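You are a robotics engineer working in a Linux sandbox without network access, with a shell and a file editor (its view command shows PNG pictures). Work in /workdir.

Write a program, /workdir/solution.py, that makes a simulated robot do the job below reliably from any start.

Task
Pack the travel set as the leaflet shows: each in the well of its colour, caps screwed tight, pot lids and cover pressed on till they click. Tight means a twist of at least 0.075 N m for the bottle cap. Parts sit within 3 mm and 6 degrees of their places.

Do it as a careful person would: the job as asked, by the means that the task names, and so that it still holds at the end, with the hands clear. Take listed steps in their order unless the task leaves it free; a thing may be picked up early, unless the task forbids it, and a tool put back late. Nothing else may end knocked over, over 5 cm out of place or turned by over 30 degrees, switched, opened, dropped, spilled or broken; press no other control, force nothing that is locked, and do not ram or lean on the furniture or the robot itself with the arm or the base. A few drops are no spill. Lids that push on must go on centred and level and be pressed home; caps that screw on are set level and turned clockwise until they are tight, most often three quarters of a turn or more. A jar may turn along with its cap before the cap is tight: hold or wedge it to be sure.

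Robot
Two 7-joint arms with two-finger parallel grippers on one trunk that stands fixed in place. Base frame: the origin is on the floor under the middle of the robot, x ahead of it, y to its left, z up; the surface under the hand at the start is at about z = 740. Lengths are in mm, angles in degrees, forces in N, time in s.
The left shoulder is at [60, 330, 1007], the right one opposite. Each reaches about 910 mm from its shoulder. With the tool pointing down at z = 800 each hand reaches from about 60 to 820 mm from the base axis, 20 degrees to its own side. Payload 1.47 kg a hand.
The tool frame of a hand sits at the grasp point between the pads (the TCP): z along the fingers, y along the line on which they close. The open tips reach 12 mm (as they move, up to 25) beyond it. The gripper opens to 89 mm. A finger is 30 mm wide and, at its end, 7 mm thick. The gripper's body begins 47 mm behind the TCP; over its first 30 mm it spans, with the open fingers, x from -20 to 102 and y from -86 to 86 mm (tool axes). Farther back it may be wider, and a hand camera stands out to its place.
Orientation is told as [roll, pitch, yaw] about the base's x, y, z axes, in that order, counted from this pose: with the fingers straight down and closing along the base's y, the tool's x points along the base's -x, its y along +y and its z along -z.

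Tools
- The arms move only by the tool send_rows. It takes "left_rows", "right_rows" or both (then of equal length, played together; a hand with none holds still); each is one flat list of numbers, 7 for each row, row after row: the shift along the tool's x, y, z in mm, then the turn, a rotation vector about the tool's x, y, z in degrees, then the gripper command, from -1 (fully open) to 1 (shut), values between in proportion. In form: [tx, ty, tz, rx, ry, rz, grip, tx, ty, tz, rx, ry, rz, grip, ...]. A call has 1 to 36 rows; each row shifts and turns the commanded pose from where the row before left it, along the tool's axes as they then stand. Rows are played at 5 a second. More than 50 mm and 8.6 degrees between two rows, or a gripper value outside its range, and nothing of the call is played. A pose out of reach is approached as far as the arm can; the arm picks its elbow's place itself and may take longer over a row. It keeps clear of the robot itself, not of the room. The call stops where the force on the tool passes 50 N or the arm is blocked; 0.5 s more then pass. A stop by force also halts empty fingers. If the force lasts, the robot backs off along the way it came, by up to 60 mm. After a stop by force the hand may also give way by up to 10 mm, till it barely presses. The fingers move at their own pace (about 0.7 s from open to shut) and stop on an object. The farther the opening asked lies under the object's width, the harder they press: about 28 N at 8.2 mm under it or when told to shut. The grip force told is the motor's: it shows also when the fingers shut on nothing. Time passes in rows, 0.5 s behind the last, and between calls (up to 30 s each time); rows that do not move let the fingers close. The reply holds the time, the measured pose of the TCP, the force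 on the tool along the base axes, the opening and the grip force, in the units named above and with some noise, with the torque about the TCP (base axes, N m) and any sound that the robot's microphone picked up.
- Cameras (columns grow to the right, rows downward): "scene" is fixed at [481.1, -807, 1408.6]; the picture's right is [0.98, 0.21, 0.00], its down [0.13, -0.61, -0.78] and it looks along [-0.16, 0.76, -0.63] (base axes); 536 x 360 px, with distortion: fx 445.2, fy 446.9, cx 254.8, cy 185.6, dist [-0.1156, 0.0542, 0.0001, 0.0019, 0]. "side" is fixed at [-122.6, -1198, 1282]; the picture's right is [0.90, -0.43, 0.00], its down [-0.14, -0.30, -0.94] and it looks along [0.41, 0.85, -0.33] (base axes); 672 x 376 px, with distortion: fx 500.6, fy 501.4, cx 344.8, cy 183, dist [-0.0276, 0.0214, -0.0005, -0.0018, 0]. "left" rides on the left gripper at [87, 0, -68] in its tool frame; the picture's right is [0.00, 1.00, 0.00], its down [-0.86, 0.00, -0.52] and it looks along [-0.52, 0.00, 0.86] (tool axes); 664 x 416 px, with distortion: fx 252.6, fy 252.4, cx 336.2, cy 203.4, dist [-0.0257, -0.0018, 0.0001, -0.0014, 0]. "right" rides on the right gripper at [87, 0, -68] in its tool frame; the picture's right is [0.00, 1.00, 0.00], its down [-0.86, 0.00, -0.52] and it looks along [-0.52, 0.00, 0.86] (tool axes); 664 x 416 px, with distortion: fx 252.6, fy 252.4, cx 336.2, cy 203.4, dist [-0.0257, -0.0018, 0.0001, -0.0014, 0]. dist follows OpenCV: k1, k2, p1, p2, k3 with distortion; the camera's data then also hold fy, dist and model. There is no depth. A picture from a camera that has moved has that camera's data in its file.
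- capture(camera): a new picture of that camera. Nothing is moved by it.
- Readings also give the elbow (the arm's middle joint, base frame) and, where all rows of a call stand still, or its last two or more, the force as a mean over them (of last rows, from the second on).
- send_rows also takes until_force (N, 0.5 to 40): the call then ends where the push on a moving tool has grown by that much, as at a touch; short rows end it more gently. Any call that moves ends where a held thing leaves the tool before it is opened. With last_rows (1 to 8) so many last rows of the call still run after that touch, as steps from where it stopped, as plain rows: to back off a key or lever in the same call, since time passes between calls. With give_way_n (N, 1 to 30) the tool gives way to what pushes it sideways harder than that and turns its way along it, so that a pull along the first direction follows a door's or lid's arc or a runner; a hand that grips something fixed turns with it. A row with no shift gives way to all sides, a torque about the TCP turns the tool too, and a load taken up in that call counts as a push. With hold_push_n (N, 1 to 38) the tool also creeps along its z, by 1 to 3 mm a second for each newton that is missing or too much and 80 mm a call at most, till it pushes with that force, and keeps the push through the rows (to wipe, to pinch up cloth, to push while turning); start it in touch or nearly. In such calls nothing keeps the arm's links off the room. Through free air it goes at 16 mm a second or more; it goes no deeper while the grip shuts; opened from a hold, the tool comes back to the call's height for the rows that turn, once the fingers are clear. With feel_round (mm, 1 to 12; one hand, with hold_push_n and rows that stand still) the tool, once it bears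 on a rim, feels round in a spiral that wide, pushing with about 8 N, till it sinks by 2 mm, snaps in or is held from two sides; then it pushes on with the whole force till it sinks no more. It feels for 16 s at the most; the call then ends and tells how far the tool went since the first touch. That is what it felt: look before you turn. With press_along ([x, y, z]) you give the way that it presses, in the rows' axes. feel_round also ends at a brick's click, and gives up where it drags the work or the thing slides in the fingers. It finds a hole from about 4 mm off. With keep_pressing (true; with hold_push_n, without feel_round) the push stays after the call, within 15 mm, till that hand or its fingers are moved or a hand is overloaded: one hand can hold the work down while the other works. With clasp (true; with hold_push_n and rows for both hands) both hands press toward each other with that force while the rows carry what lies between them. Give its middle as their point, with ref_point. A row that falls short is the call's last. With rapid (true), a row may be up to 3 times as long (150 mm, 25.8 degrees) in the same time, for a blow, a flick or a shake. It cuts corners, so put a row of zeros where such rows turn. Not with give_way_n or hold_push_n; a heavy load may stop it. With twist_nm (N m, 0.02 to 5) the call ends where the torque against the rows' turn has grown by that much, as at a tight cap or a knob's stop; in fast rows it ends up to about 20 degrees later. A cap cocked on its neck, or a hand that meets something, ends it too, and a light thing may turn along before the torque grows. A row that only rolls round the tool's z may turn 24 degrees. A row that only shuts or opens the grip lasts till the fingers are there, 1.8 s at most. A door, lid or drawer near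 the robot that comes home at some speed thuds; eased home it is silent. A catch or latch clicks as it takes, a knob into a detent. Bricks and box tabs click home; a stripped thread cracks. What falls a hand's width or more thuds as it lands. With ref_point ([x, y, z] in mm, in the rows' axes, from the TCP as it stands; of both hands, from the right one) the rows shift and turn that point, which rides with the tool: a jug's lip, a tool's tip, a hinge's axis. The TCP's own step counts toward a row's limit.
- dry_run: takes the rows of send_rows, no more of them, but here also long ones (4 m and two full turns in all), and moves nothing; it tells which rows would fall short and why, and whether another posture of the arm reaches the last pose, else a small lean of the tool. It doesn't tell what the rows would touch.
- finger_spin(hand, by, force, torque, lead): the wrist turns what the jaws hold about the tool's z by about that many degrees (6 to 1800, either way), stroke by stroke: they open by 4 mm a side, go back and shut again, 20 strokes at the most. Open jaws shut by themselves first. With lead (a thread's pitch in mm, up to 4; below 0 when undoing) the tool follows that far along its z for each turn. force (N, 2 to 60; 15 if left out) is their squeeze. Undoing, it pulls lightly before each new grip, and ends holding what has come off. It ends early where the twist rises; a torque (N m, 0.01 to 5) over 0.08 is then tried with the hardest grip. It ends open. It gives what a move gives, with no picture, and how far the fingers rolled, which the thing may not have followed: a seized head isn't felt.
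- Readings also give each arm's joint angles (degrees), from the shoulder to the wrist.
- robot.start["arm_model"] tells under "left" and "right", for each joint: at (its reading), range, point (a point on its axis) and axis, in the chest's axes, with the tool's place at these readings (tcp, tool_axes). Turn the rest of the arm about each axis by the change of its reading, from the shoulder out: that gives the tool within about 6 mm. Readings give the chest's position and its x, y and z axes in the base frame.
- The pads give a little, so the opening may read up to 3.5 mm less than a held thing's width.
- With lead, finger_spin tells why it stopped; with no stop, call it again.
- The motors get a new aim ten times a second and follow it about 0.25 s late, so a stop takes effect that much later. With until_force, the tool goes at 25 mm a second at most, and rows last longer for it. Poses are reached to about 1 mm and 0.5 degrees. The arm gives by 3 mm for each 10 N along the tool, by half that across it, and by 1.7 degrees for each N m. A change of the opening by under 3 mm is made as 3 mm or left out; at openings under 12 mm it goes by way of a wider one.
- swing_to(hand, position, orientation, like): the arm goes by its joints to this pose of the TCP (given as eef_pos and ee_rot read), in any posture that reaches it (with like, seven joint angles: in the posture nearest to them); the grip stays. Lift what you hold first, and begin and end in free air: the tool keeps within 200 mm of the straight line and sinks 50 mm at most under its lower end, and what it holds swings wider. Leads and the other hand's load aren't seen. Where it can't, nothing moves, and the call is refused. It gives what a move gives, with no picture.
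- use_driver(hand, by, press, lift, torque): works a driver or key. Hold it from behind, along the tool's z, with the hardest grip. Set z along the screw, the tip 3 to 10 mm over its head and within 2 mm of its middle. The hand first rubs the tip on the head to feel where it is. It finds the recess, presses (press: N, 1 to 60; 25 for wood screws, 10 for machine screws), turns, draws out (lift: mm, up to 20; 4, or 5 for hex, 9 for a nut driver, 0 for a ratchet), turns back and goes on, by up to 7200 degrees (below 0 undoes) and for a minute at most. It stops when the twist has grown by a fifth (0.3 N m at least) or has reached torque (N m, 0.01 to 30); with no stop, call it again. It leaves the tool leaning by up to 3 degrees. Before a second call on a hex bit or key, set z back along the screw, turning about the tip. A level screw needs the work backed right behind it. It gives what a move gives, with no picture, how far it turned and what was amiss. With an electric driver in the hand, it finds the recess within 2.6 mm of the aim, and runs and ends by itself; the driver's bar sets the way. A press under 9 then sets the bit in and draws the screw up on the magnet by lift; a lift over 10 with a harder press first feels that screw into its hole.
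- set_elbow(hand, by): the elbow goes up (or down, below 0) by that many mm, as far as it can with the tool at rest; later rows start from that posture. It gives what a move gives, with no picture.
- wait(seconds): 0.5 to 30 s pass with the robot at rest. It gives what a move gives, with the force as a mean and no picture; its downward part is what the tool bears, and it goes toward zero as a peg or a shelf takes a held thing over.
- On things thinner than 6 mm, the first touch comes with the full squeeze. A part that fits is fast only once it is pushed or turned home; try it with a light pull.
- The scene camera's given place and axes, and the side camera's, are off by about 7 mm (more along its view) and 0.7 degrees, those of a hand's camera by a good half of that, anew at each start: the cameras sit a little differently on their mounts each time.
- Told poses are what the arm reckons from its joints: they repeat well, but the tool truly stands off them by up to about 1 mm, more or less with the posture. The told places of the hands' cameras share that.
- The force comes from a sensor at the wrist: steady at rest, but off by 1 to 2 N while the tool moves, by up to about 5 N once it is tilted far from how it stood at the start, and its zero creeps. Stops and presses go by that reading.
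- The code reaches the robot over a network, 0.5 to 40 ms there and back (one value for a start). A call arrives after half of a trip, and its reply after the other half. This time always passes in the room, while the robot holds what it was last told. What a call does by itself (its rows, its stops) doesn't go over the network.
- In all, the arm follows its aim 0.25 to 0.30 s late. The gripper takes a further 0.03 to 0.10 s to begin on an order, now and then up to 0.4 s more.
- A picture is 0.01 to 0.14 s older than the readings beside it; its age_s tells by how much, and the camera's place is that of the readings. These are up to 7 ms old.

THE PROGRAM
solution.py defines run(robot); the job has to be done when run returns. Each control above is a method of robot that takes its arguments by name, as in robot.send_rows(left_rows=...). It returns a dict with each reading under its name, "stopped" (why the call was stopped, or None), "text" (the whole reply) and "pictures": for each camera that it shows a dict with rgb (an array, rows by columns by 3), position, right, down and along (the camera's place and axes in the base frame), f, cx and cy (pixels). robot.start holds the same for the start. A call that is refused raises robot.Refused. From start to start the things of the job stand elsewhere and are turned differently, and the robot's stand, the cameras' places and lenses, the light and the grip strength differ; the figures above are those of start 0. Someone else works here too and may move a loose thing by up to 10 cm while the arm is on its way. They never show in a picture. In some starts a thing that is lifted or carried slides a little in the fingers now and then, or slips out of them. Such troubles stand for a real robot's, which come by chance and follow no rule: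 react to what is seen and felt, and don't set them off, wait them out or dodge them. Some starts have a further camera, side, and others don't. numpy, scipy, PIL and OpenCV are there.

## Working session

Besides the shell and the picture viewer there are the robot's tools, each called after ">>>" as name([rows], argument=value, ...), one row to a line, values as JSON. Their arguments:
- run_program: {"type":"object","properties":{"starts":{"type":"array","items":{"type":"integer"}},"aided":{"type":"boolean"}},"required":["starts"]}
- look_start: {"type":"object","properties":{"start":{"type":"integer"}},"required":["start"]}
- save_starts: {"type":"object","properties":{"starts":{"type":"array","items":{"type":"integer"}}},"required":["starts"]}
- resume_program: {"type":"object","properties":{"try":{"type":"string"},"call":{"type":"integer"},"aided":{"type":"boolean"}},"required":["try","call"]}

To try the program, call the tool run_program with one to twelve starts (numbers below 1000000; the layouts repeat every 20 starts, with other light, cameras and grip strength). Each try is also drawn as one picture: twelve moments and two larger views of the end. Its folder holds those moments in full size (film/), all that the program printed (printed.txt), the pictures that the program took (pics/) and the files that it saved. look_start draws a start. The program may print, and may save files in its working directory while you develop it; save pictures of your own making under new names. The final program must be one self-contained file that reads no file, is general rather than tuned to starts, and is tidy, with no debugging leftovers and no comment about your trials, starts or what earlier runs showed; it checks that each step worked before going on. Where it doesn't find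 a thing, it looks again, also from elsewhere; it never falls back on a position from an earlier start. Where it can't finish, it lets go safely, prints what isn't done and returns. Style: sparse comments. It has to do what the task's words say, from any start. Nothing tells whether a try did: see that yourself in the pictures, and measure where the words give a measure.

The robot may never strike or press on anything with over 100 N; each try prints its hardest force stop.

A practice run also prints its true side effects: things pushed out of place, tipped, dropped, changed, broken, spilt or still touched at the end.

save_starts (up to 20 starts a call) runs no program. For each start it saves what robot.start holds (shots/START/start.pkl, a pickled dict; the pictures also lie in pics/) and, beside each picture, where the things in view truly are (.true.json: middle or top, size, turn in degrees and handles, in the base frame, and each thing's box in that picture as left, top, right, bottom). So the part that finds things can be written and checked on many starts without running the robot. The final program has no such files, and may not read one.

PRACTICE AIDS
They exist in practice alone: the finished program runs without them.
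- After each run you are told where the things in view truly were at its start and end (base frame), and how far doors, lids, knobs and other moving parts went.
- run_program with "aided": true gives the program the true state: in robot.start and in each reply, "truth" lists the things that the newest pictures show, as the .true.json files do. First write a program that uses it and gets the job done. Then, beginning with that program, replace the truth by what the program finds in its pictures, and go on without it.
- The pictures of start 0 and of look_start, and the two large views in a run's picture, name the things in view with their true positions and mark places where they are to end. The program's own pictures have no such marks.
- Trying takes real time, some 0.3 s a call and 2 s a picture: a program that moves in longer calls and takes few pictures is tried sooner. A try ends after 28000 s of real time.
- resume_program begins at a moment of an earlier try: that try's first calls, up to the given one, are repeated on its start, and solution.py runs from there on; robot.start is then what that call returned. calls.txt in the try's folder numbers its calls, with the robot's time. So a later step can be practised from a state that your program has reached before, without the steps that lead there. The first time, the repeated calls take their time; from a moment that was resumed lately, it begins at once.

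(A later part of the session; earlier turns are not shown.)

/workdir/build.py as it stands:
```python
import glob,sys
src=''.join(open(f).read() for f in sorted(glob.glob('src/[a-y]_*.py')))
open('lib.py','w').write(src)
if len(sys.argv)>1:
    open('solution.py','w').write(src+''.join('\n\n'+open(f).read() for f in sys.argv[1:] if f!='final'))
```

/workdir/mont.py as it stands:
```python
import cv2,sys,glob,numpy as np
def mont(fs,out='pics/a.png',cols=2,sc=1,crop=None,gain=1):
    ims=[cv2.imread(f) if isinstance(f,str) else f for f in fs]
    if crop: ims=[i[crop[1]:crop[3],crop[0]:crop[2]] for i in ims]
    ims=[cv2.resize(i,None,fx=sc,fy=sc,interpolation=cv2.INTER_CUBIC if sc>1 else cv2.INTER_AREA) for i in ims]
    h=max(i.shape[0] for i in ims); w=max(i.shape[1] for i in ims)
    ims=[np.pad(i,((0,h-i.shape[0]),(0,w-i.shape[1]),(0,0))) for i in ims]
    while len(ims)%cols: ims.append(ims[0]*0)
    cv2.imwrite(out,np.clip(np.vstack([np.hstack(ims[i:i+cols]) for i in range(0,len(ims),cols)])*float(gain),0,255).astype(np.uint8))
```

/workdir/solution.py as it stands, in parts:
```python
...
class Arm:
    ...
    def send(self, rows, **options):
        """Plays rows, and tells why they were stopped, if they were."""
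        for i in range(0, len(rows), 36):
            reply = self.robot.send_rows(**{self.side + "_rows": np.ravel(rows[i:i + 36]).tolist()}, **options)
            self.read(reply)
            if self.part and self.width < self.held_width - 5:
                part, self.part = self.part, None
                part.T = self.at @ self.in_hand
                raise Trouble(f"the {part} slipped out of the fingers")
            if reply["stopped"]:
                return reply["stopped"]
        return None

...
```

```bash
cd /workdir && cut -c1-165 runs/014_start0/log.txt | sed 's/  */ /g' | head -150
```

```text
[20 23s] fit find_case case 8 [ 410.3 -114.3 758. ] y-92.1 t0.0 d [ 0.3 0.7 -0. ] [ 0. 0. -0.1] s0.42 n1040
[46 56s] fit find_board board 16 [ 385.1 -116. 742.6] y-90.5 t0.0 d [-0.9 -1. -0.4] [-0. -0. -0.5] s0.61 n1355
[46 56s] found pink bottle [ 452.1 -349.6 774.7] y74.2 t1.4
[46 56s] found blue bottle [330.1 -55.7 780. ] y88.4 t0.1
[46 56s] found green bottle [ 329.6 -115.7 780. ] y89.1 t0.2
[46 56s] found pink cap [345.1 99.6 748.6] y17.5 t1.5
[46 56s] found blue cap [ 255.5 -346.9 749.2] y-54.1 t1.0
[46 56s] found green cap [ 265.7 -175.5 753.7] y-15.4 t0.6
[46 56s] found yellow pot [314.6 3.4 764.2] y-11.6 t0.4
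[46 56s] found purple pot [ 315.8 -195.8 763.5] y-16.9 t0.5
[46 56s] found yellow lid [246.5 89.2 746.2] y-24.0 t2.9
[46 56s] found purple lid [243.7 7.6 751.6] y-0.6 t3.1
[46 56s] found cover [ 497. -117.1 785.1] y-90.4 t0.2
[46 56s] PACK pink bottle
[49 69s] fit recheck pink bottle 1 [ 452.6 -349.3 774.3] y74.7 t1.1 d [ 0.5 0.3 -0.4] [0.3 0.5 0.5] s0.93 n108
[49 69s] fit recheck pink bottle 19 [ 452.4 -349.4 774.3] y74.9 t1.0 d [-0.2 -0. 0. ] [0.2 0.4 0.2] s0.84 n870
[52 73s] feel pick right [ 452.3 -348.9 796.4] left -0.6 [ 0.2 -0.1 0.3]
[59 80s] take pink bottle right w30.0 yaw 165 j7 8.0 [-0.4 0. 23.2]
[62 84s] fit measure_case case 1 [ 408.9 -115.9 757.9] y-90.5 t0.0 d [-0.2 0.3 0. ] [-0. 0. -0.] s1.00 n358
[62 84s] fit check_hold pink bottle 1 [408.5 -29.7 879.8] y89.5 t0.6 d [-0.7 -0.3 0.9] [-0. 0.5 -0. ] s0.96 n91
[72 97s] feel put_in right [411.3 -30.3 809.5] left 1.4 [-0.1 -0.3 0.6]
[75 99s] fit measure_case case 1 [ 409.2 -115.8 758. ] y-90.7 t0.0 d [0.4 0.1 0. ] [-0. 0. -0.1] s0.99 n309
[75 99s] fit confirm pink bottle 1 [410.6 -29.9 785.1] y-90.5 t1.2 d [ 0.4 0.2 -0.9] [-0.3 -1.2 0.2] s0.83 n95
[75 99s] PACK blue bottle
[78 103s] fit recheck blue bottle 1 [329.3 -55.8 779.6] y89.6 t0.2 d [-0.8 -0.1 -0.3] [-0.1 0. 1.2] s0.95 n105
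[78 103s] fit recheck blue bottle 19 [329.6 -55.7 779.5] y89.5 t0.2 d [ 0.3 0.1 -0.1] [-0. -0.2 -0.2] s0.91 n1332
[81 108s] feel pick right [330.1 -55.7 801.4] left -0.2 [0.2 0. 0. ]
[87 114s] take blue bottle right w38.0 yaw -90 j7 -44.3 [ 0.3 0. 22. ]
[90 117s] fit measure_case case 1 [ 409.2 -115.6 758. ] y-90.6 t0.0 d [-0.1 0.1 0. ] [0. 0. 0.] s0.99 n173
[90 117s] fit check_hold blue bottle 1 [ 409.2 -117.4 878.2] y89.3 t0.8 d [-1.4 -0.1 1.3] [ 0.1 1.1 -0. ] s0.89 n93
[98 128s] feel put_in right [ 409. -115.1 807.8] left 0.5 [ 0.5 -0.2 1.2]
[101 130s] fit measure_case case 1 [ 409.3 -114.4 758. ] y-90.8 t0.0 d [0.1 1.2 0. ] [-0. 0. -0.1] s0.96 n216
[101 130s] fit confirm blue bottle 1 [ 408.9 -114.6 784.9] y-90.8 t1.9 d [-0.4 -0.2 -1.1] [ 1.9 -0. -0. ] s0.76 n87
[101 130s] PACK green bottle
[104 134s] fit recheck green bottle 1 [ 328.6 -115.4 779.7] y89.3 t0.3 d [-1. 0.3 -0.3] [-0.2 0.1 0.3] s0.98 n113
[104 134s] fit recheck green bottle 19 [ 329.3 -115.6 780. ] y89.2 t0.2 d [ 0.7 -0.2 0.3] [-0. -0.1 -0.2] s0.92 n1410
[108 140s] feel pick right [ 329.3 -115.5 802.1] left -0.5 [0.1 0.1 0.3]
[110 142s] take green bottle right w30.0 yaw 179 j7 40.8 [ 0.1 0. 22.5]
[113 145s] fit measure_case case 1 [ 409.7 -115.3 758. ] y-90.7 t0.0 d [ 0.4 -0.8 -0. ] [-0. -0. 0.1] s0.98 n193
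[113 145s] fit check_hold green bottle 1 [ 407.9 -200.1 878.7] y89.3 t0.5 d [-1. -0.3 0.5] [-0.1 -0.2 0. ] s0.98 n94
[118 153s] feel put_in right [ 409.3 -200.9 808.5] left 1.5 [0.3 0.2 0.9]
[121 156s] fit measure_case case 1 [ 410. -115.2 758. ] y-90.7 t0.0 d [ 0.3 0.1 -0. ] [-0. -0. 0.] s0.99 n143
[121 156s] fit confirm green bottle 1 [ 406.2 -200.4 784.8] y-90.8 t3.8 d [-2.8 0.4 -1.2] [ 0.1 3.8 -0.1] s0.83 n96
[121 156s] PACK pink cap
[125 161s] fit recheck pink cap 1 [345.4 99.1 748.5] y18.2 t1.5 d [ 0.3 -0.4 -0.1] [ 0. -0. 0.7] s1.00 n44
[125 161s] fit recheck pink cap 19 [345.3 99.3 748.6] y19.0 t0.3 d [-0.1 0.2 0.1] [-0.9 -1.4 0.9] s0.98 n460
[132 169s] feel pick left [344.5 99.5 770.4] left 0.4 [0.1 0.1 0.3]
[135 172s] take pink cap left w24.8 yaw 139 j7 3.3 [-0. -0. 21.8]
[138 176s] fit measure_case case 1 [ 410.3 -115.5 758. ] y-90.4 t0.0 d [ 0.3 -0.3 0. ] [ 0. -0. 0.3] s0.98 n121
[138 176s] fit check_hold pink cap 1 [411.6 -27. 854.5] y89.5 t0.1 d [-1.4 -0.1 0.9] [ 0. -0.1 0. ] s0.95 n35
[138 176s] fit base_offset pink bottle 1 [411.7 -29.5 786. ] y-90.4 t0.0 d [ 0.8 0.4 -0. ] [-0. 0. 0.1] s0.60 n65
[146 185s] feel put_in left [411.7 -31. 848.6] left 5.4 [-0.5 0.1 0.6]
[148 186s] fit measure_case case 1 [ 410.2 -115.5 758. ] y-90.5 t0.0 d [-0. 0. 0.] [ 0. -0. -0.] s0.99 n121
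[148 186s] fit check_hold pink cap 1 [411.6 -28.7 854.4] y89.1 t1.4 d [-0.7 -0.1 0.4] [ 0. -1.2 0. ] s0.89 n34
[148 186s] fit base_offset pink bottle 1 [411.7 -29.6 786. ] y-90.5 t0.0 d [ 0.8 0.3 -0. ] [-0. 0. -0.] s0.59 n61
[156 195s] feel put_in left [410.8 -31.5 844.6] left 0.9 [0. 0. 0.5]
[159 197s] fit measure_case case 1 [ 410.2 -116.3 758. ] y-90.5 t0.0 d [-0.1 -0.9 0. ] [ 0. -0. -0.] s0.98 n120
[159 197s] fit confirm pink cap 1 [411.5 -30.9 822.1] y-90.5 t2.4 d [ 0.6 -0.2 -0.4] [ 1.6 1.9 -0. ] s1.00 n25
[161 202s] fit measure_case case 1 [ 410.5 -116.3 758. ] y-90.5 t0.0 d [ 0.3 0.1 -0. ] [-0. -0. -0.] s0.91 n72
[164 206s] feel screw left [410.9 -30.9 844.6] left -0.3 [0.1 0. 0.1]
[198 274s] stop ['screw', 'pack', '_p'] stopped in row 6 (left hand): the torque grew by the amount asked; the commanded pose is now the measured one [-0.02, 0.01
[215 292s] fit measure_case case 1 [ 414.9 -118.1 758. ] y-89.2 t0.0 d [ 4.4 -1.8 -0. ] [-0. 0. 1.3] s0.96 n168
[215 292s] fit confirm pink cap 1 [413.7 -32.2 816.8] y-89.2 t0.1 d [-0.1 0.3 0. ] [0.1 0.1 0. ] s1.00 n17
[215 292s] PACK blue cap
[219 298s] fit recheck blue cap 1 [ 255.7 -347.2 749.1] y-54.6 t1.0 d [ 0.2 -0.2 -0.1] [ 0. 0. -0.5] s0.95 n41
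[219 298s] fit recheck blue cap 19 [ 255.7 -347.1 749.1] y-52.6 t0.5 d [-0. 0.1 -0. ] [0.9 0.5 2. ] s1.00 n324
[222 302s] feel pick right [ 255.7 -347.1 769.9] left -0.6 [0.3 0.4 0.3]
[224 304s] take blue cap right w24.8 yaw 172 j7 30.7 [ 0.2 0. 21.3]
[227 309s] fit measure_case case 1 [ 413.6 -116.8 758. ] y-89.4 t0.0 d [-1.3 1.3 0. ] [ 0. -0. -0.2] s0.94 n111
[227 309s] fit check_hold blue cap 1 [ 414.7 -118.7 853.4] y-88.9 t0.4 d [-0.6 0. 2.3] [-0. 0.3 -0. ] s1.00 n38
[227 309s] fit base_offset blue bottle 1 [ 413.1 -117.2 786. ] y-89.4 t0.0 d [-0.5 -0.5 -0. ] [ 0. -0. 0.] s0.75 n77
[235 318s] feel put_in right [ 413.1 -117.6 844.7] left 0.6 [0.1 0.1 0.7]
[238 320s] fit measure_case case 1 [ 413.6 -116.9 758. ] y-89.4 t0.0 d [-0.1 -0.1 0. ] [0. 0. 0.] s0.94 n122
[238 320s] fit confirm blue cap 1 [ 413. -117.3 822. ] y-89.3 t0.9 d [-0.6 -0.4 -0.5] [-0.9 -0.2 0.1] s0.76 n47
[240 323s] fit measure_case case 1 [ 413.4 -117.4 758. ] y-89.3 t0.0 d [-0.2 -0.5 -0. ] [-0. 0. 0.1] s0.94 n142
[245 329s] feel screw right [ 413.8 -117.3 845.4] left 0.5 [0.1 0.4 0.1]
[248 333s] stop ['screw', 'pack', '_p'] stopped in row 9 (right hand): the torque grew by the amount asked; the commanded pose is now the measured one [-0.05, 0.0
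[307 426s] stop ['screw', 'pack', '_p'] stopped in row 13 (right hand): the torque grew by the amount asked; the commanded pose is now the measured one [-0.08, 0.
[326 445s] fit measure_case case 1 [ 415. -115.7 758. ] y-89.5 t0.0 d [ 1.7 1.7 -0. ] [-0. 0. -0.2] s0.95 n178
[326 445s] fit confirm blue cap 1 [ 415.2 -115.3 816.8] y-89.6 t1.1 d [ 0.2 0.4 -0. ] [-1.1 -0.1 -0.1] s0.48 n29
[326 445s] PACK green cap
[329 448s] fit recheck green cap 1 [ 266.3 -174.7 753.7] y-15.3 t0.6 d [ 0.6 0.7 -0.1] [-0. 0. 0.1] s1.00 n44
[329 448s] fit recheck green cap 19 [ 265.9 -175.1 753.8] y-14.2 t1.1 d [-0.4 -0.4 0.2] [-0.1 -0.5 1.1] s0.97 n533
[335 455s] feel pick right [ 266.1 -174.7 775.2] left -0.0 [0.3 0.7 0.7]
[337 457s] take green cap right w24.8 yaw -164 j7 28.3 [ 0.4 0. 21.6]
[340 461s] fit measure_case case 1 [ 415.2 -115.3 758. ] y-89.6 t0.0 d [0.1 0.4 0. ] [-0. 0. -0.1] s0.97 n100
[340 461s] fit check_hold green cap 1 [ 415.5 -201.5 854.4] y-89.9 t4.7 d [0.2 0. 1.3] [-0. -4.8 -0. ] s0.97 n39
[340 461s] fit base_offset green bottle 1 [ 416.3 -201.3 786. ] y-89.6 t0.0 d [ 0.5 -0.3 -0. ] [ 0. -0. -0.] s0.72 n75
[343 466s] feel put_in right [ 416. -202.2 843.9] left 0.6 [-0.2 0.6 1.6]
[346 468s] fit measure_case case 1 [ 415.2 -112.7 758. ] y-89.7 t0.0 d [0.1 2.6 0. ] [-0. 0. -0.1] s0.96 n103
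[346 468s] fit confirm green cap 1 [ 415.9 -197.9 822.2] y-89.7 t1.2 d [ 0.1 0.4 -0.3] [-1.1 0.6 0. ] s0.53 n33
[348 470s] fit measure_case case 1 [ 414.8 -113. 758. ] y-89.5 t0.0 d [-0.4 -0.2 -0. ] [-0. 0. 0.1] s0.97 n138
[355 477s] feel screw right [ 415.5 -199.3 844.4] left -0.5 [0. 0.5 0.5]
[396 552s] stop ['screw', 'pack', '_p'] stopped in row 7 (right hand): the torque grew by the amount asked; the commanded pose is now the measured one [-0.04, 0.0
[413 569s] fit measure_case case 1 [ 413.4 -111.5 758. ] y-88.3 t0.0 d [-1.4 1.5 -0. ] [ 0. -0. 1.2] s0.95 n117
[413 569s] fit confirm green cap 1 [ 415.8 -197.1 816.4] y-88.2 t1.5 d [-0.1 0. -0.4] [0.2 1.5 0.1] s0.53 n32
[413 569s] PACK yellow pot
[416 572s] fit recheck yellow pot 1 [315.4 4.1 764.2] y-11.0 t0.2 d [0.8 0.7 0. ] [-0.1 -0.2 0.6] s1.00 n89
[416 572s] fit recheck yellow pot 19 [314.7 3.6 763.5] y-8.9 t0.5 d [-0.7 -0.5 -0.7] [-0.4 0. 2.1] s0.96 n881
[419 577s] feel pick right [314.9 3.9 784.3] left -0.9 [0.2 0.5 0.5]
[421 579s] take yellow pot right w36.0 yaw -129 j7 2.1 [-0.5 -0. 21.9]
[424 582s] fit measure_case case 1 [ 413.3 -111.8 758. ] y-88.3 t0.0 d [-0.1 -0.2 0. ] [0. 0. 0.] s0.95 n92
[424 582s] fit check_hold yellow pot 1 [411.8 -68.7 862.3] y-88.8 t1.4 d [ 0.7 -0. 0.7] [ 0. 1.4 -0. ] s0.78 n80
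[424 582s] fit check_hold yellow pot 1 [411.8 -67.3 863.5] y-88.8 t4.0 d [ 2.1 -0.1 -0.5] [ 0. -3.9 -0. ] s0.81 n83
[424 582s] fit check_hold yellow pot 1 [411.8 -67.3 863.5] y-88.8 t4.0 d [-3.9 -0.1 -0.5] [ 0. -3.9 -0. ] s0.81 n83
[424 582s] fit check_hold yellow pot 1 [411.8 -68.7 862.3] y-88.8 t1.3 d [ 6.7 -0. 0.7] [ 0. 1.4 -0. ] s0.78 n80
[424 582s] fit check_hold yellow pot 1 [411.8 -67.3 863.5] y-88.8 t4.0 d [ 2.1 -0.1 -6.4] [ 0. -3.9 -0. ] s0.81 n83
[424 582s] fit check_hold yellow pot 1 [411.8 -64.1 869.4] y-88.8 t3.0 d [ 5.3 0. -0.4] [ 0. -2.9 0. ] s0.65 n64
[432 592s] feel put_in right [412.7 -71.7 796.4] left -0.1 [-0.2 0.5 0.2]
[435 595s] fit measure_case case 1 [ 413.2 -108.3 758. ] y-88.4 t0.0 d [-0.1 3.5 0. ] [-0. 0. -0.1] s0.92 n137
[435 595s] fit confirm yellow pot 1 [411.9 -68.2 769.3] y-88.2 t0.8 d [-0. -2.7 -0.2] [0.2 0.7 0.2] s0.95 n70
[435 595s] PACK purple pot
[438 597s] fit recheck purple pot 1 [ 316.7 -194.8 763.5] y-16.8 t0.3 d [ 0.9 1. -0. ] [ 0.2 -0. 0.2] s1.00 n89
[438 597s] fit recheck purple pot 19 [ 315.9 -195.7 763.1] y-15.8 t0.2 d [-0.8 -0.9 -0.4] [ 0.2 -0.1 0.9] s0.94 n1133
[440 601s] feel pick right [ 316. -195.7 785.1] left 0.2 [0.2 0.3 0.3]
[442 603s] take purple pot right w36.0 yaw -121 j7 -29.3 [ 0. 0. 22.1]
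[445 606s] fit measure_case case 1 [ 413.6 -112.2 758. ] y-88.4 t0.0 d [ 0.4 -4. 0. ] [0. 0. 0.] s0.97 n125
[445 606s] fit check_hold purple pot 1 [ 414.1 -149.8 861.9] y-88.5 t0.8 d [ 0.7 -0.2 0.6] [0. 0.9 0. ] s0.82 n85
[448 612s] feel put_in right [ 415. -155.4 796.1] left 0.5 [0.2 0.6 0.4]
[451 614s] fit measure_case case 1 [ 413.5 -112.2 758. ] y-88.3 t0.0 d [-0. 0. 0.] [-0. 0. 0.] s1.00 n97
[451 614s] fit confirm purple pot 1 [ 414.4 -154.8 768.8] y-88.4 t1.5 d [-0.4 0.2 -0.7] [ 0.5 1.4 -0.1] s0.98 n53
[451 614s] PACK yellow lid
[455 622s] fit recheck yellow lid 1 [247. 88.5 746.2] y-24.2 t2.9 d [ 0.5 -0.6 -0. ] [ 0. 0. -0.2] s0.93 n51
[455 622s] fit recheck yellow lid 19 [246.9 88.7 746.4] y-22.8 t1.4 d [-0.1 0.2 0.2] [-0.5 -1.4 1.4] s0.93 n357
[458 626s] feel pick left [246.6 89.1 766.9] left -0.2 [ 0.6 -0.2 -0.2]
[460 628s] take yellow lid left w36.0 yaw 127 j7 -2.8 [-0.1 0. 20.9]
[463 631s] fit measure_case case 1 [ 414.4 -112.2 758. ] y-88.2 t0.0 d [0.9 0. 0. ] [ 0. -0. 0.1] s1.00 n97
[463 631s] fit check_hold yellow lid 1 [413.4 -68.9 851.8] y91.6 t0.4 d [-0.2 -0.3 -0.2] [0. 0.5 0. ] s0.93 n55
[463 631s] fit base_offset yellow pot 1 [413.5 -68.7 769.5] y-88.2 t0.0 d [0.4 0.7 0. ] [ 0. 0. -0.] s0.84 n46
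[471 641s] feel put_in left [413.2 -68.9 808.9] left 2.9 [0.5 0. 0.8]
[474 643s] fit measure_case case 1 [ 414.3 -112.2 758. ] y-88.2 t0.0 d [-0.1 -0. 0. ] [ 0. -0. 0.] s1.00 n102
[474 643s] fit confirm yellow lid 1 [413.6 -68.6 787.4] y-88.2 t0.9 d [0.6 0.7 0.2] [0.9 0.3 0. ] s1.00 n32
[482 653s] feel press left [412.8 -69.3 818.5] left 4.6 [0.7 0.1 0.7]
[489 661s] ['heard: snap'] ['press', 'pack', '_p']
[496 668s] fit measure_case case 1 [ 414.5 -112.2 758. ] y-88.3 t0.0 d [0.3 0. 0. ] [ 0. -0. -0.] s1.00 n92
[496 668s] fit confirm yellow lid 1 [413.3 -67.3 786.2] y-88.3 t0.4 d [0.1 2.1 0.2] [ 0.4 -0.2 -0. ] s1.00 n33
[496 668s] PACK purple lid
[499 670s] fit recheck purple lid 1 [245.6 8. 751.6] y-0.4 t3.1 d [ 1.9 0.4 -0. ] [ 0. -0. 0.3] s0.96 n54
[499 670s] fit recheck purple lid 19 [245.5 7.4 753.2] y0.8 t0.9 d [-0.1 -0.6 1.6] [-1.8 -1.6 1.2] s0.88 n446
[501 673s] feel pick left [245.6 6.8 774.6] left 0.7 [0.5 0.2 0.3]
[504 676s] take purple lid left w36.0 yaw 121 j7 4.6 [ 0.1 0. 20.6]
[507 680s] fit measure_case case 1 [ 414.4 -110.4 758. ] y-88.3 t0.0 d [-0.2 1.8 0. ] [-0. -0. -0.] s0.99 n95
[507 680s] fit check_hold purple lid 1 [ 415.7 -155. 850.7] y91.6 t2.1 d [-0. -0.2 0.6] [0. 1.7 0. ] s0.97 n56
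[507 680s] fit base_offset purple pot 1 [ 416.1 -153.6 769.5] y-88.3 t0.0 d [ 0.4 -0.4 -0. ] [-0. 0. -0.] s1.00 n49
[515 689s] feel put_in left [ 415.8 -154.1 812.9] left 6.5 [ 0.5 -0.2 0. ]
[517 691s] fit measure_case case 1 [ 414.3 -110.5 758. ] y-88.3 t0.0 d [-0.1 -0.1 0. ] [-0. -0. -0.] s1.00 n94
[517 691s] fit check_hold purple lid 1 [ 415.5 -152.6 851.7] y91.7 t3.3 d [-0.6 -0.1 0.6] [ 0. -3.3 0. ] s1.00 n59
[517 691s] fit base_offset purple pot 1 [ 416.1 -152.8 769.5] y-88.3 t0.0 d [ 0.5 0.4 -0. ] [-0. -0. -0.] s0.96 n47
[525 700s] feel put_in left [ 415.9 -152.6 809.2] left 2.2 [-0.1 0.1 3.1]
[528 702s] fit measure_case case 1 [ 414.4 -110.3 758. ] y-88.3 t0.0 d [0.1 0.2 0. ] [-0. -0. -0.] s1.00 n126
```

View /workdir/runs/014_start0/film.png

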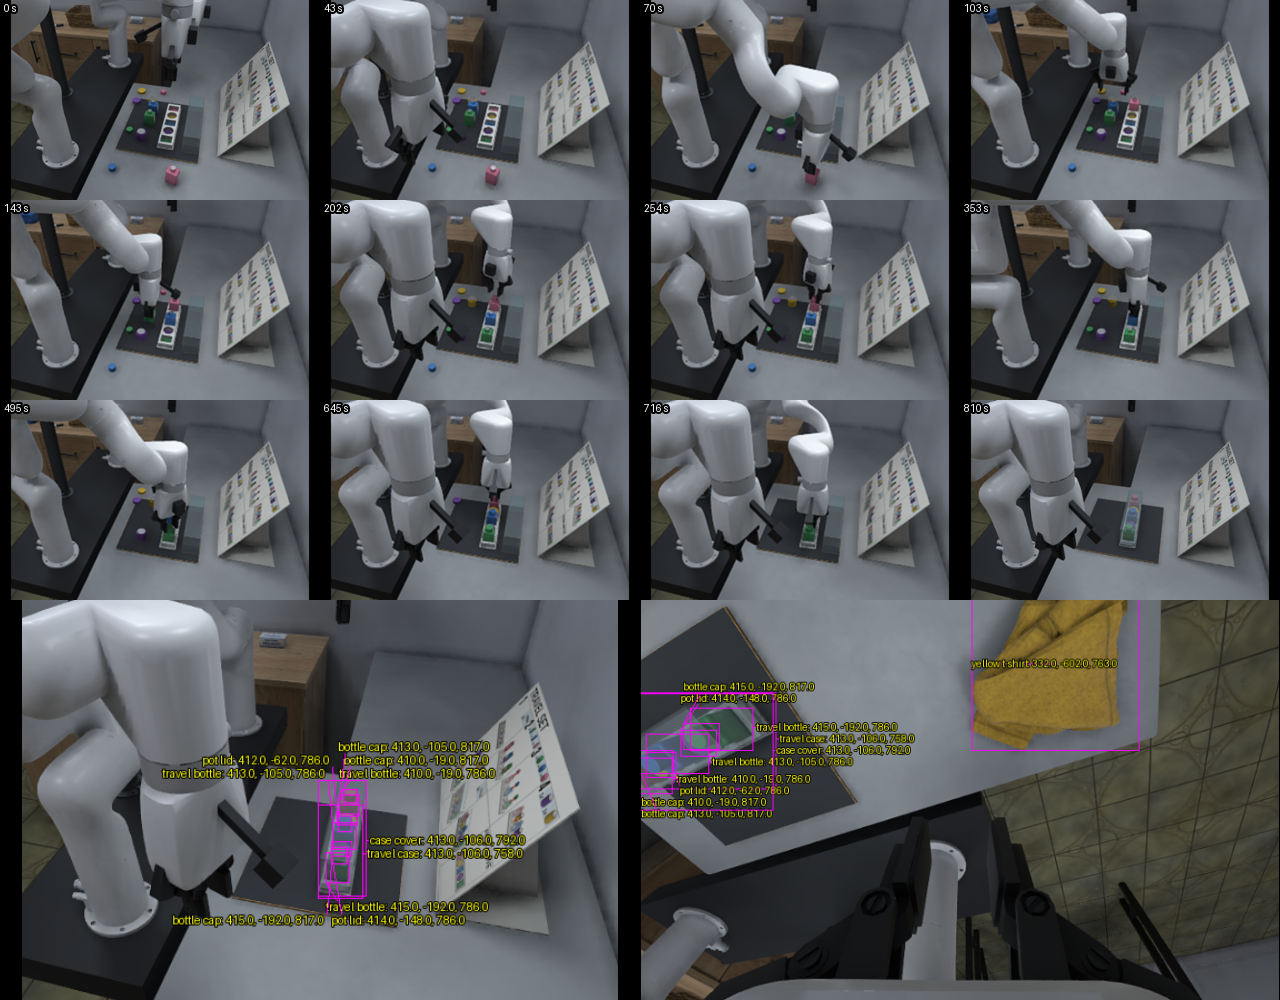

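```bash
cd /workdir && python build.py final && cp solution.py fallback_v1.py && git init -q 2>/dev/null; printf 'runs/\nshots/\npics/\nstart0/\n__pycache__/\n' > .gitignore; git add -A >/dev/null 2>&1; git commit -qm v1 2>/dev/null; tail -n +151 runs/014_start0/log.txt | cut -c1-165| sed 's/  */ /g'; sed -n '52,73p;139,146p' runs/014_start0/calls_full.txt | sed 's/send_rows//; s/<_p//; s/ j\[.*\]//' | cut -c1-170
```

```text
[528 702s] fit confirm purple lid 1 [ 416.5 -152.7 787.1] y-88.5 t1.4 d [ 0.8 0.3 -0.1] [ 1.2 0.7 -0.1] s0.94 n30
[536 712s] feel press left [ 415.8 -153.7 818.8] left 4.9 [0.5 0. 0.4]
[544 721s] ['heard: snap'] ['press', 'pack', '_p']
[551 728s] fit measure_case case 1 [ 413.3 -112.2 758. ] y-88.4 t0.0 d [-1.1 -2. 0. ] [-0. -0. -0.1] s0.99 n80
[551 728s] fit confirm purple lid 1 [ 414.4 -149.7 786.2] y-88.4 t1.0 d [-0.1 5.4 0.2] [1. 0. 0.] s1.00 n34
[551 728s] PACK cover
[567 755s] fit recheck cover 1 [ 497.6 -115.9 785.6] y-90.6 t0.4 d [ 0. 0.4 -0.1] [-0.3 -0. -0. ] s1.00 n212
[567 755s] fit recheck cover 7 [ 497.7 -115.9 785.6] y-90.6 t0.4 d [ 0.1 -0.1 -0. ] [ 0. -0.2 -0. ] s0.97 n1176
[574 763s] feel pick right [497.6 -83.6 821.8] left -0.5 [0.3 0.3 0.6]
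[576 765s] take cover right w58.0 yaw -90 j7 -65.9 [-31.4 0. 36.6]
[579 768s] fit measure_case case 1 [ 412.5 -109.5 758. ] y-88.5 t0.0 d [-0.8 2.7 0. ] [ 0. 0. -0.2] s0.80 n126
[579 768s] fit check_hold cover 1 [ 412.7 -112.2 886. ] y-89.0 t0.2 d [-0.1 0.2 0. ] [0. 0.1 0.3] s0.98 n97
[582 772s] feel put_in right [411.8 -78. 845.3] left 10.1 [ 0.2 -0.2 1.7]
[584 774s] fit measure_case case 1 [ 412.6 -106.5 758. ] y-88.5 t0.0 d [0.1 3. 0. ] [0. 0. 0.] s0.89 n143
[584 774s] fit check_hold cover 1 [ 411.5 -109.7 886.7] y-88.8 t0.5 d [ 0.2 -0. -0.2] [-0. 0. 0.] s0.98 n96
[592 784s] feel put_in right [411.2 -74.9 835.1] left 0.1 [ 0.3 0.3 -0.3]
[595 786s] fit measure_case case 1 [ 412.3 -106.2 758. ] y-88.5 t0.0 d [-0.4 0.4 0. ] [-0. -0. 0.] s0.92 n110
[595 786s] fit confirm cover 1 [ 417.8 -105.6 796.2] y-88.3 t10.8 d [ 5.6 0.6 -4.3] [ 1.4 -10.7 0.2] s0.71 n157
[598 792s] feel press right [ 412.2 -106.2 858.1] left 2.9 [0.3 0.3 0.6]
[604 800s] ['heard: snap'] ['press', 'pack', '_p']
[608 804s] stop ['relax', 'press', 'pack'] stopped in row 3 (right hand): the held thing left the tool; the commanded pose is now the measured one [-0.02, 0.04, 0
[611 806s] fit measure_case case 1 [ 412.4 -106.2 758. ] y-88.5 t0.0 d [ 0.1 -0. -0. ] [-0. -0. 0.] s0.90 n83
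[611 806s] fit confirm cover 1 [ 412.4 -105. 790.6] y-88.6 t0.7 d [ 0. 1.1 -2.4] [-0.7 -0. -0.1] s0.98 n88
[612 810s] END
52  right feel<w<pick [452.3, -348.9, 796.4] [-0.2, 0.2, 165.0] F[0.2, -0.1, 0.3] M[0.01, 0.02, -0.01] w44.0 f0.1  
53  right move<pick<pack [452.7, -348.8, 796.7] [0.2, 0.4, 164.5] F[0.2, 0.1, 0.5] M[-0.03, 0.03, -0.01] w44.0 f0.0  
54  right move<pick<pack [452.8, -349.8, 797.5] [0.0, -0.3, 165.0] F[0.1, -0.2, 0.0] M[0.02, 0.02, -0.01] w44.0 f0.1  
55  right move<pick<pack [452.8, -349.7, 797.6] [0.0, -0.3, 165.0] F[0.0, -0.2, 0.1] M[0.02, 0.0, -0.01] w44.0 f0.1  
56  right move<pick<pack [452.5, -348.5, 796.5] [-0.2, 0.2, 165.0] F[0.0, -0.2, 0.3] M[0.01, -0.01, -0.01] w44.0 f0.1  
57  right move<pick<pack [451.5, -349.5, 796.7] [0.2, 0.4, 164.5] F[0.3, -0.1, 0.3] M[0.0, 0.04, -0.01] w44.0 f0.1  
58  right move<pick<pack [453.0, -349.5, 797.5] [0.0, -0.2, 165.0] F[0.0, 0.1, 0.1] M[-0.02, 0.0, -0.01] w44.0 f0.1  
59  right grip<take<w [452.9, -349.5, 797.5] [0.0, -0.3, 165.0] F[0.2, -0.3, 0.2] M[0.04, 0.03, -0.01] w30.0 f27.4  
60  right move<pick<pack [453.0, -350.2, 817.1] [0.0, -0.2, 165.0] F[0.3, 0.0, -0.5] M[-0.01, 0.04, -0.02] w30.0 f27.5  
61  right move<travel<see_case [409.5, -30.0, 903.9] [-0.1, 0.1, 179.5] F[-0.2, -0.2, -0.4] M[0.02, -0.03, 0.0] w30.0 f27.8  
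62 capture right see_case<put_in<pack 
63  right move<put_in<pack [412.1, -30.8, 904.0] [0.1, -0.7, 179.5] F[-0.1, 0.0, -0.4] M[0.0, -0.01, -0.01] w30.0 f27.5  
64  right move<put_in<pack [410.8, -30.0, 904.9] [0.0, -0.7, 179.5] F[0.0, -0.1, -0.4] M[0.01, 0.01, -0.02] w30.0 f27.3  
65  right move<put_in<pack [411.0, -30.8, 903.8] [-0.1, -0.2, 179.5] F[0.1, -0.1, -0.3] M[0.01, 0.02, -0.01] w30.0 f27.8  
66  right move<put_in<pack [410.3, -30.4, 833.0] [0.1, -0.3, 179.5] F[0.0, 0.1, -0.1] M[-0.02, 0.0, 0.0] w30.0 f28.1  
67  right move<put_in<pack [411.5, -31.3, 833.0] [0.1, -0.3, 179.4] F[0.1, 0.1, -0.2] M[-0.02, 0.0, 0.0] w30.0 f27.8  
68  right move<put_in<pack [410.5, -30.1, 833.5] [-0.3, -1.0, 179.5] F[0.2, 0.0, -0.4] M[0.0, 0.03, -0.01] w30.0 f27.5  
69  right move<put_in<pack [410.7, -31.2, 833.4] [0.1, -0.3, 179.5] F[0.3, 0.1, -0.4] M[-0.02, 0.05, -0.01] w30.0 f27.9  
70  right move<put_in<pack [411.6, -30.5, 832.6] [0.1, -0.4, 179.5] F[0.1, 0.1, -0.4] M[-0.02, 0.01, -0.01] w30.0 f27.8  
71  right move<put_in<pack [410.4, -30.6, 833.6] [0.1, -0.4, 179.5] F[0.0, 0.1, -0.4] M[-0.02, 0.0, -0.01] w30.0 f27.8  
72  right feel<w<put_in [411.3, -30.3, 809.5] [0.1, -0.3, 179.5] F[-0.1, -0.3, 0.6] M[0.01, -0.01, -0.01] w30.0 f28.1 stopped in row 13 (right hand): the force on the too
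73  right grip<release<put_in [411.3, -30.3, 809.5] [0.1, -0.3, 179.5] F[0.1, -0.3, 0.1] M[0.04, 0.02, -0.01] w40.0 f0.1  
139  left move<put_in<pack [412.1, -31.2, 876.9] [0.0, -0.1, 89.6] F[-0.3, 0.0, 0.0] M[0.01, -0.04, 0.0] w24.8 f27.5  
140  left move<put_in<pack [410.9, -31.2, 856.9] [0.0, -0.1, 89.6] F[0.0, -0.1, 0.2] M[0.02, 0.02, 0.0] w24.8 f28.0  
141  left move<put_in<pack [411.8, -30.9, 855.7] [0.0, -0.1, 89.6] F[0.0, 0.1, 0.2] M[0.0, 0.0, 0.0] w24.8 f27.2  
142  left move<put_in<pack [411.9, -31.1, 856.8] [0.0, -0.1, 89.6] F[0.1, 0.0, 0.2] M[0.01, 0.02, 0.01] w24.8 f27.9  
143  left move<put_in<pack [411.7, -30.9, 855.3] [0.1, -0.6, 89.6] F[-0.2, -0.1, -0.1] M[0.02, -0.02, 0.0] w24.8 f27.7  
144  left move<put_in<pack [410.6, -31.2, 856.8] [0.0, -0.1, 89.6] F[0.2, 0.1, -0.3] M[0.0, 0.04, 0.0] w24.8 f28.5  
145  left move<put_in<pack [411.9, -30.8, 856.6] [0.0, -0.1, 89.6] F[-0.3, 0.1, -0.2] M[0.0, -0.03, 0.0] w24.8 f28.6  
146  left feel<w<put_in [411.7, -31.0, 848.6] [0.1, -0.1, 89.6] F[-0.5, 0.1, 0.6] M[0.01, 0.02, 0.0] w24.8 f27.2 stopped in row 7 (left hand): the force on the tool chang
```

```bash
cd /workdir && sed -n '165,213p' runs/014_start0/calls_full.txt | sed 's/send_rows left//; s/<_p//; s/<pack//; s/ j\[.*, \(.*\)\]/ j\1/; s/, /,/g' | cut -c1-125
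```

```text
165  grip<screw [410.8,-30.9,844.7] [0.1,-0.2,-115.4] F[-0.2,0.0,0.3] M[0.01,-0.01,0.01] w24.8 f27.9 j114.6  
166  screw [411.3,-31.4,844.5] [0.0,-0.1,-115.4] F[-2.3,2.5,9.2] M[0.14,0.13,-0.03] w24.8 f27.7 j114.6  
167  screw [412.8,-32.2,842.8] [-0.1,-0.1,24.7] F[1.2,1.6,7.3] M[0.08,0.02,0.01] w24.8 f27.8 j-93.0  
168  relax<screw [411.8,-31.7,843.0] [0.0,0.0,24.2] F[0.9,0.0,2.4] M[-0.06,-0.05,0.01] w24.8 f28.4 j-93.5  
169  relax<screw [411.6,-31.8,842.9] [0.0,0.0,24.2] F[0.6,0.4,3.4] M[-0.07,-0.04,0.0] w24.8 f27.5 j-93.5  
170  relax<screw [411.2,-31.3,842.7] [0.0,0.0,24.3] F[1.1,-0.7,2.3] M[-0.1,-0.08,0.01] w24.8 f27.3 j-93.5  
171  relax<screw [411.1,-31.3,842.8] [0.3,0.1,24.2] F[-0.1,0.0,0.6] M[0.01,-0.02,0.0] w24.8 f27.8 j-93.6  
172  grip<screw [411.0,-31.3,842.8] [0.3,0.1,24.2] F[0.0,-0.1,-0.1] M[0.03,0.01,-0.01] w35.2 f0.1 j-93.6  
173  move<screw [411.4,-30.7,842.8] [0.2,-0.2,-115.2] F[0.1,-0.1,0.1] M[0.02,0.02,0.0] w35.2 f0.1 j114.1  
174  move<screw [410.2,-31.0,842.8] [-0.1,0.2,-116.1] F[-0.2,-0.2,0.1] M[0.03,-0.01,0.0] w35.2 f0.1 j113.8  
175  move<screw [412.4,-30.6,843.8] [0.2,-0.2,-115.6] F[-0.1,-0.1,-0.2] M[0.02,-0.01,-0.01] w35.2 f0.0 j113.7  
176  move<screw [410.1,-31.1,842.6] [-0.1,0.2,-116.1] F[-0.1,-0.1,-0.2] M[0.02,0.0,-0.01] w35.2 f0.1 j113.8  
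177  move<screw [411.6,-30.7,844.0] [0.2,-0.2,-115.6] F[-0.1,-0.3,-0.1] M[0.05,-0.01,0.0] w35.2 f0.0 j113.8  
178  move<screw [411.5,-30.5,842.5] [-0.1,0.2,-115.6] F[0.0,-0.3,-0.3] M[0.05,0.0,-0.01] w35.2 f0.1 j114.1  
179  grip<screw [411.5,-30.4,842.5] [-0.1,0.2,-115.6] F[-0.2,-0.2,-0.2] M[0.05,-0.01,0.0] w24.8 f28.2 j114.1  
180  screw [412.5,-31.2,842.5] [0.0,0.3,-115.5] F[-2.5,2.4,10.3] M[0.19,0.12,0.01] w24.8 f27.7 j114.2  
181  screw [411.1,-31.9,840.2] [-0.2,-0.1,24.1] F[-1.5,0.7,9.2] M[0.09,0.1,0.01] w24.8 f27.8 j-94.3  
182  relax<screw [411.4,-31.7,840.4] [-0.1,0.0,24.2] F[-1.3,-0.2,3.6] M[0.06,0.04,0.01] w24.8 f28.3 j-94.4  
183  relax<screw [411.2,-31.5,840.7] [-0.2,-0.1,24.2] F[-0.1,-1.1,2.3] M[-0.02,-0.01,0.0] w24.8 f27.5 j-94.4  
184  relax<screw [410.7,-30.4,840.4] [-0.1,-0.1,24.2] F[0.2,-0.7,0.3] M[-0.03,0.0,0.0] w24.8 f28.2 j-94.5  
185  grip<screw [410.7,-30.5,840.4] [0.3,-0.2,24.2] F[-0.1,-0.1,-0.2] M[0.02,0.0,0.0] w35.2 f0.0 j-94.2  
186  move<screw [410.9,-30.4,840.2] [0.0,-0.4,-115.8] F[-0.2,-0.1,0.3] M[0.02,-0.01,-0.01] w35.2 f0.1 j112.8  
187  move<screw [411.2,-30.6,841.4] [-0.3,0.0,-115.8] F[0.0,-0.3,0.2] M[0.06,0.0,-0.01] w35.2 f0.1 j113.1  
188  grip<screw [411.3,-30.7,841.5] [-0.2,0.0,-115.8] F[0.2,-0.4,0.1] M[0.04,0.01,0.0] w24.8 f27.9 j113.1  
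189  screw [412.1,-31.6,841.5] [-0.3,0.0,-115.8] F[-2.0,1.8,9.0] M[0.21,0.18,0.02] w24.8 f27.7 j113.2  
190  screw [413.5,-31.3,839.6] [-0.1,-0.2,24.5] F[0.9,0.3,6.0] M[0.0,-0.08,0.02] w24.8 f27.6 j-94.7  
191  relax<screw [413.1,-31.0,839.6] [-0.2,-0.2,24.5] F[0.6,0.1,5.3] M[0.01,0.03,0.0] w24.8 f28.0 j-94.9  
192  relax<screw [412.4,-31.0,839.7] [-0.2,-0.1,24.5] F[1.1,-0.9,2.6] M[-0.02,-0.02,0.02] w24.8 f27.6 j-94.9  
193  relax<screw [411.4,-30.9,839.7] [0.0,-0.1,24.5] F[0.4,-0.3,0.5] M[-0.01,0.0,0.01] w24.8 f27.8 j-94.9  
194  grip<screw [411.3,-30.9,839.6] [0.0,-0.1,24.5] F[0.0,0.0,0.0] M[0.02,0.02,0.0] w34.8 f0.1 j-94.9  
195  move<screw [411.4,-31.0,839.6] [-0.3,0.1,-115.9] F[0.1,0.1,0.0] M[0.0,0.02,0.0] w34.8 f0.1 j112.8  
196  grip<screw [411.4,-31.1,839.6] [-0.3,0.1,-116.0] F[0.0,0.1,0.0] M[0.0,0.02,0.0] w24.5 f27.8 j112.8  
197  screw [412.0,-31.6,839.1] [-0.2,0.1,-116.0] F[-2.6,2.3,10.1] M[0.11,0.13,0.02] w24.5 f28.1 j112.8  
198  screw [412.3,-31.8,838.9] [0.1,0.2,-160.6] F[-0.7,-0.2,0.3] M[-0.02,0.01,0.0] w24.5 f27.9 j70.1 stopped in row 6 (left h
199  tighten<screw [413.8,-32.8,838.7] [0.1,0.4,-160.7] F[-2.8,2.5,12.1] M[0.18,0.09,-0.05] w24.5 f27.8 j70.2  
200  tighten<screw [414.1,-33.0,838.7] [0.3,0.5,-166.3] F[-2.5,1.6,11.5] M[0.1,0.1,0.12] w24.5 f27.4 j64.9  
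201  tighten<screw [414.2,-33.0,838.7] [0.4,0.5,-166.4] F[-2.3,1.8,13.0] M[0.11,0.1,0.07] w24.5 f27.8 j64.7  
202  tighten<screw [414.2,-33.0,838.6] [0.4,0.5,-169.1] F[-2.3,1.9,13.3] M[0.14,0.11,0.11] w24.5 f28.2 j62.1  
203  tighten<screw [414.3,-33.0,838.6] [0.4,0.6,-169.2] F[-1.6,1.2,11.4] M[0.1,0.06,0.05] w24.5 f27.4 j62.0  
204  tighten<screw [414.5,-33.1,838.6] [0.2,0.4,-175.3] F[-1.9,0.8,11.4] M[0.07,0.04,0.1] w24.5 f28.0 j56.1  
205  tighten<screw [414.5,-33.2,838.6] [0.2,0.5,-175.2] F[-0.7,1.0,10.6] M[0.05,-0.03,0.09] w24.5 f27.5 j56.2  
206  tighten<screw [414.5,-33.2,838.4] [0.5,0.6,-178.0] F[-1.1,1.6,12.2] M[0.07,0.01,0.27] w24.5 f28.3 j53.4  
207  tighten<screw [414.6,-33.3,838.4] [0.5,0.6,-178.1] F[-0.6,0.9,10.7] M[0.03,-0.02,0.23] w24.5 f28.3 j53.3  
208  relax<screw [414.1,-32.7,838.5] [0.5,0.6,-178.3] F[1.1,-0.7,5.4] M[-0.07,-0.09,0.1] w24.5 f27.9 j53.1  
209  relax<screw [414.0,-32.5,838.5] [0.5,0.5,-178.4] F[0.5,-1.1,4.0] M[-0.11,-0.09,0.1] w24.5 f27.8 j52.9  
210  relax<screw [414.0,-32.6,838.5] [0.3,0.4,-178.4] F[0.4,-0.3,2.9] M[-0.09,-0.08,0.09] w24.5 f28.2 j53.0  
211  relax<screw [413.1,-31.9,838.9] [0.3,0.3,-178.5] F[1.1,-0.6,2.4] M[-0.11,-0.12,0.07] w24.5 f28.0 j52.9  
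212  relax<screw [412.8,-31.8,838.9] [0.2,0.2,-178.5] F[0.4,-0.1,0.5] M[-0.08,-0.04,0.07] w24.5 f27.4 j52.8  
213  grip<screw [412.8,-31.8,838.9] [0.2,0.2,-178.5] F[0.0,0.2,0.0] M[-0.03,0.01,0.01] w34.8 f0.1 j52.8  
```

```bash
cd /workdir && python - <<'E'
import glob
from mont import *
f=sorted(glob.glob('runs/014_start0/pics/*_left.png')+glob.glob('runs/014_start0/pics/*_right.png'))
print(len(f),[x.split('/')[-1][:3] for x in f])
mont([f[i] for i in (19,28,29,45,46,55,56,64)],cols=2)
E
```

```text
65 ['000', '000', '006', '009', '013', '016', '019', '023', '028', '031', '035', '038', '043', '047', '050', '054', '058', '074', '090', '094', '108', '121', '124', '135', '144', '149', '163', '174', '186', '189', '249', '253', '262', '274', '276', '368', '371', '382', '389', '391', '459', '462', '471', '482', '485', '492', '499', '503', '511', '522', '545', '548', '557', '567', '578', '602', '606', '609', '612', '615', '619', '631', '636', '647', '664']
```

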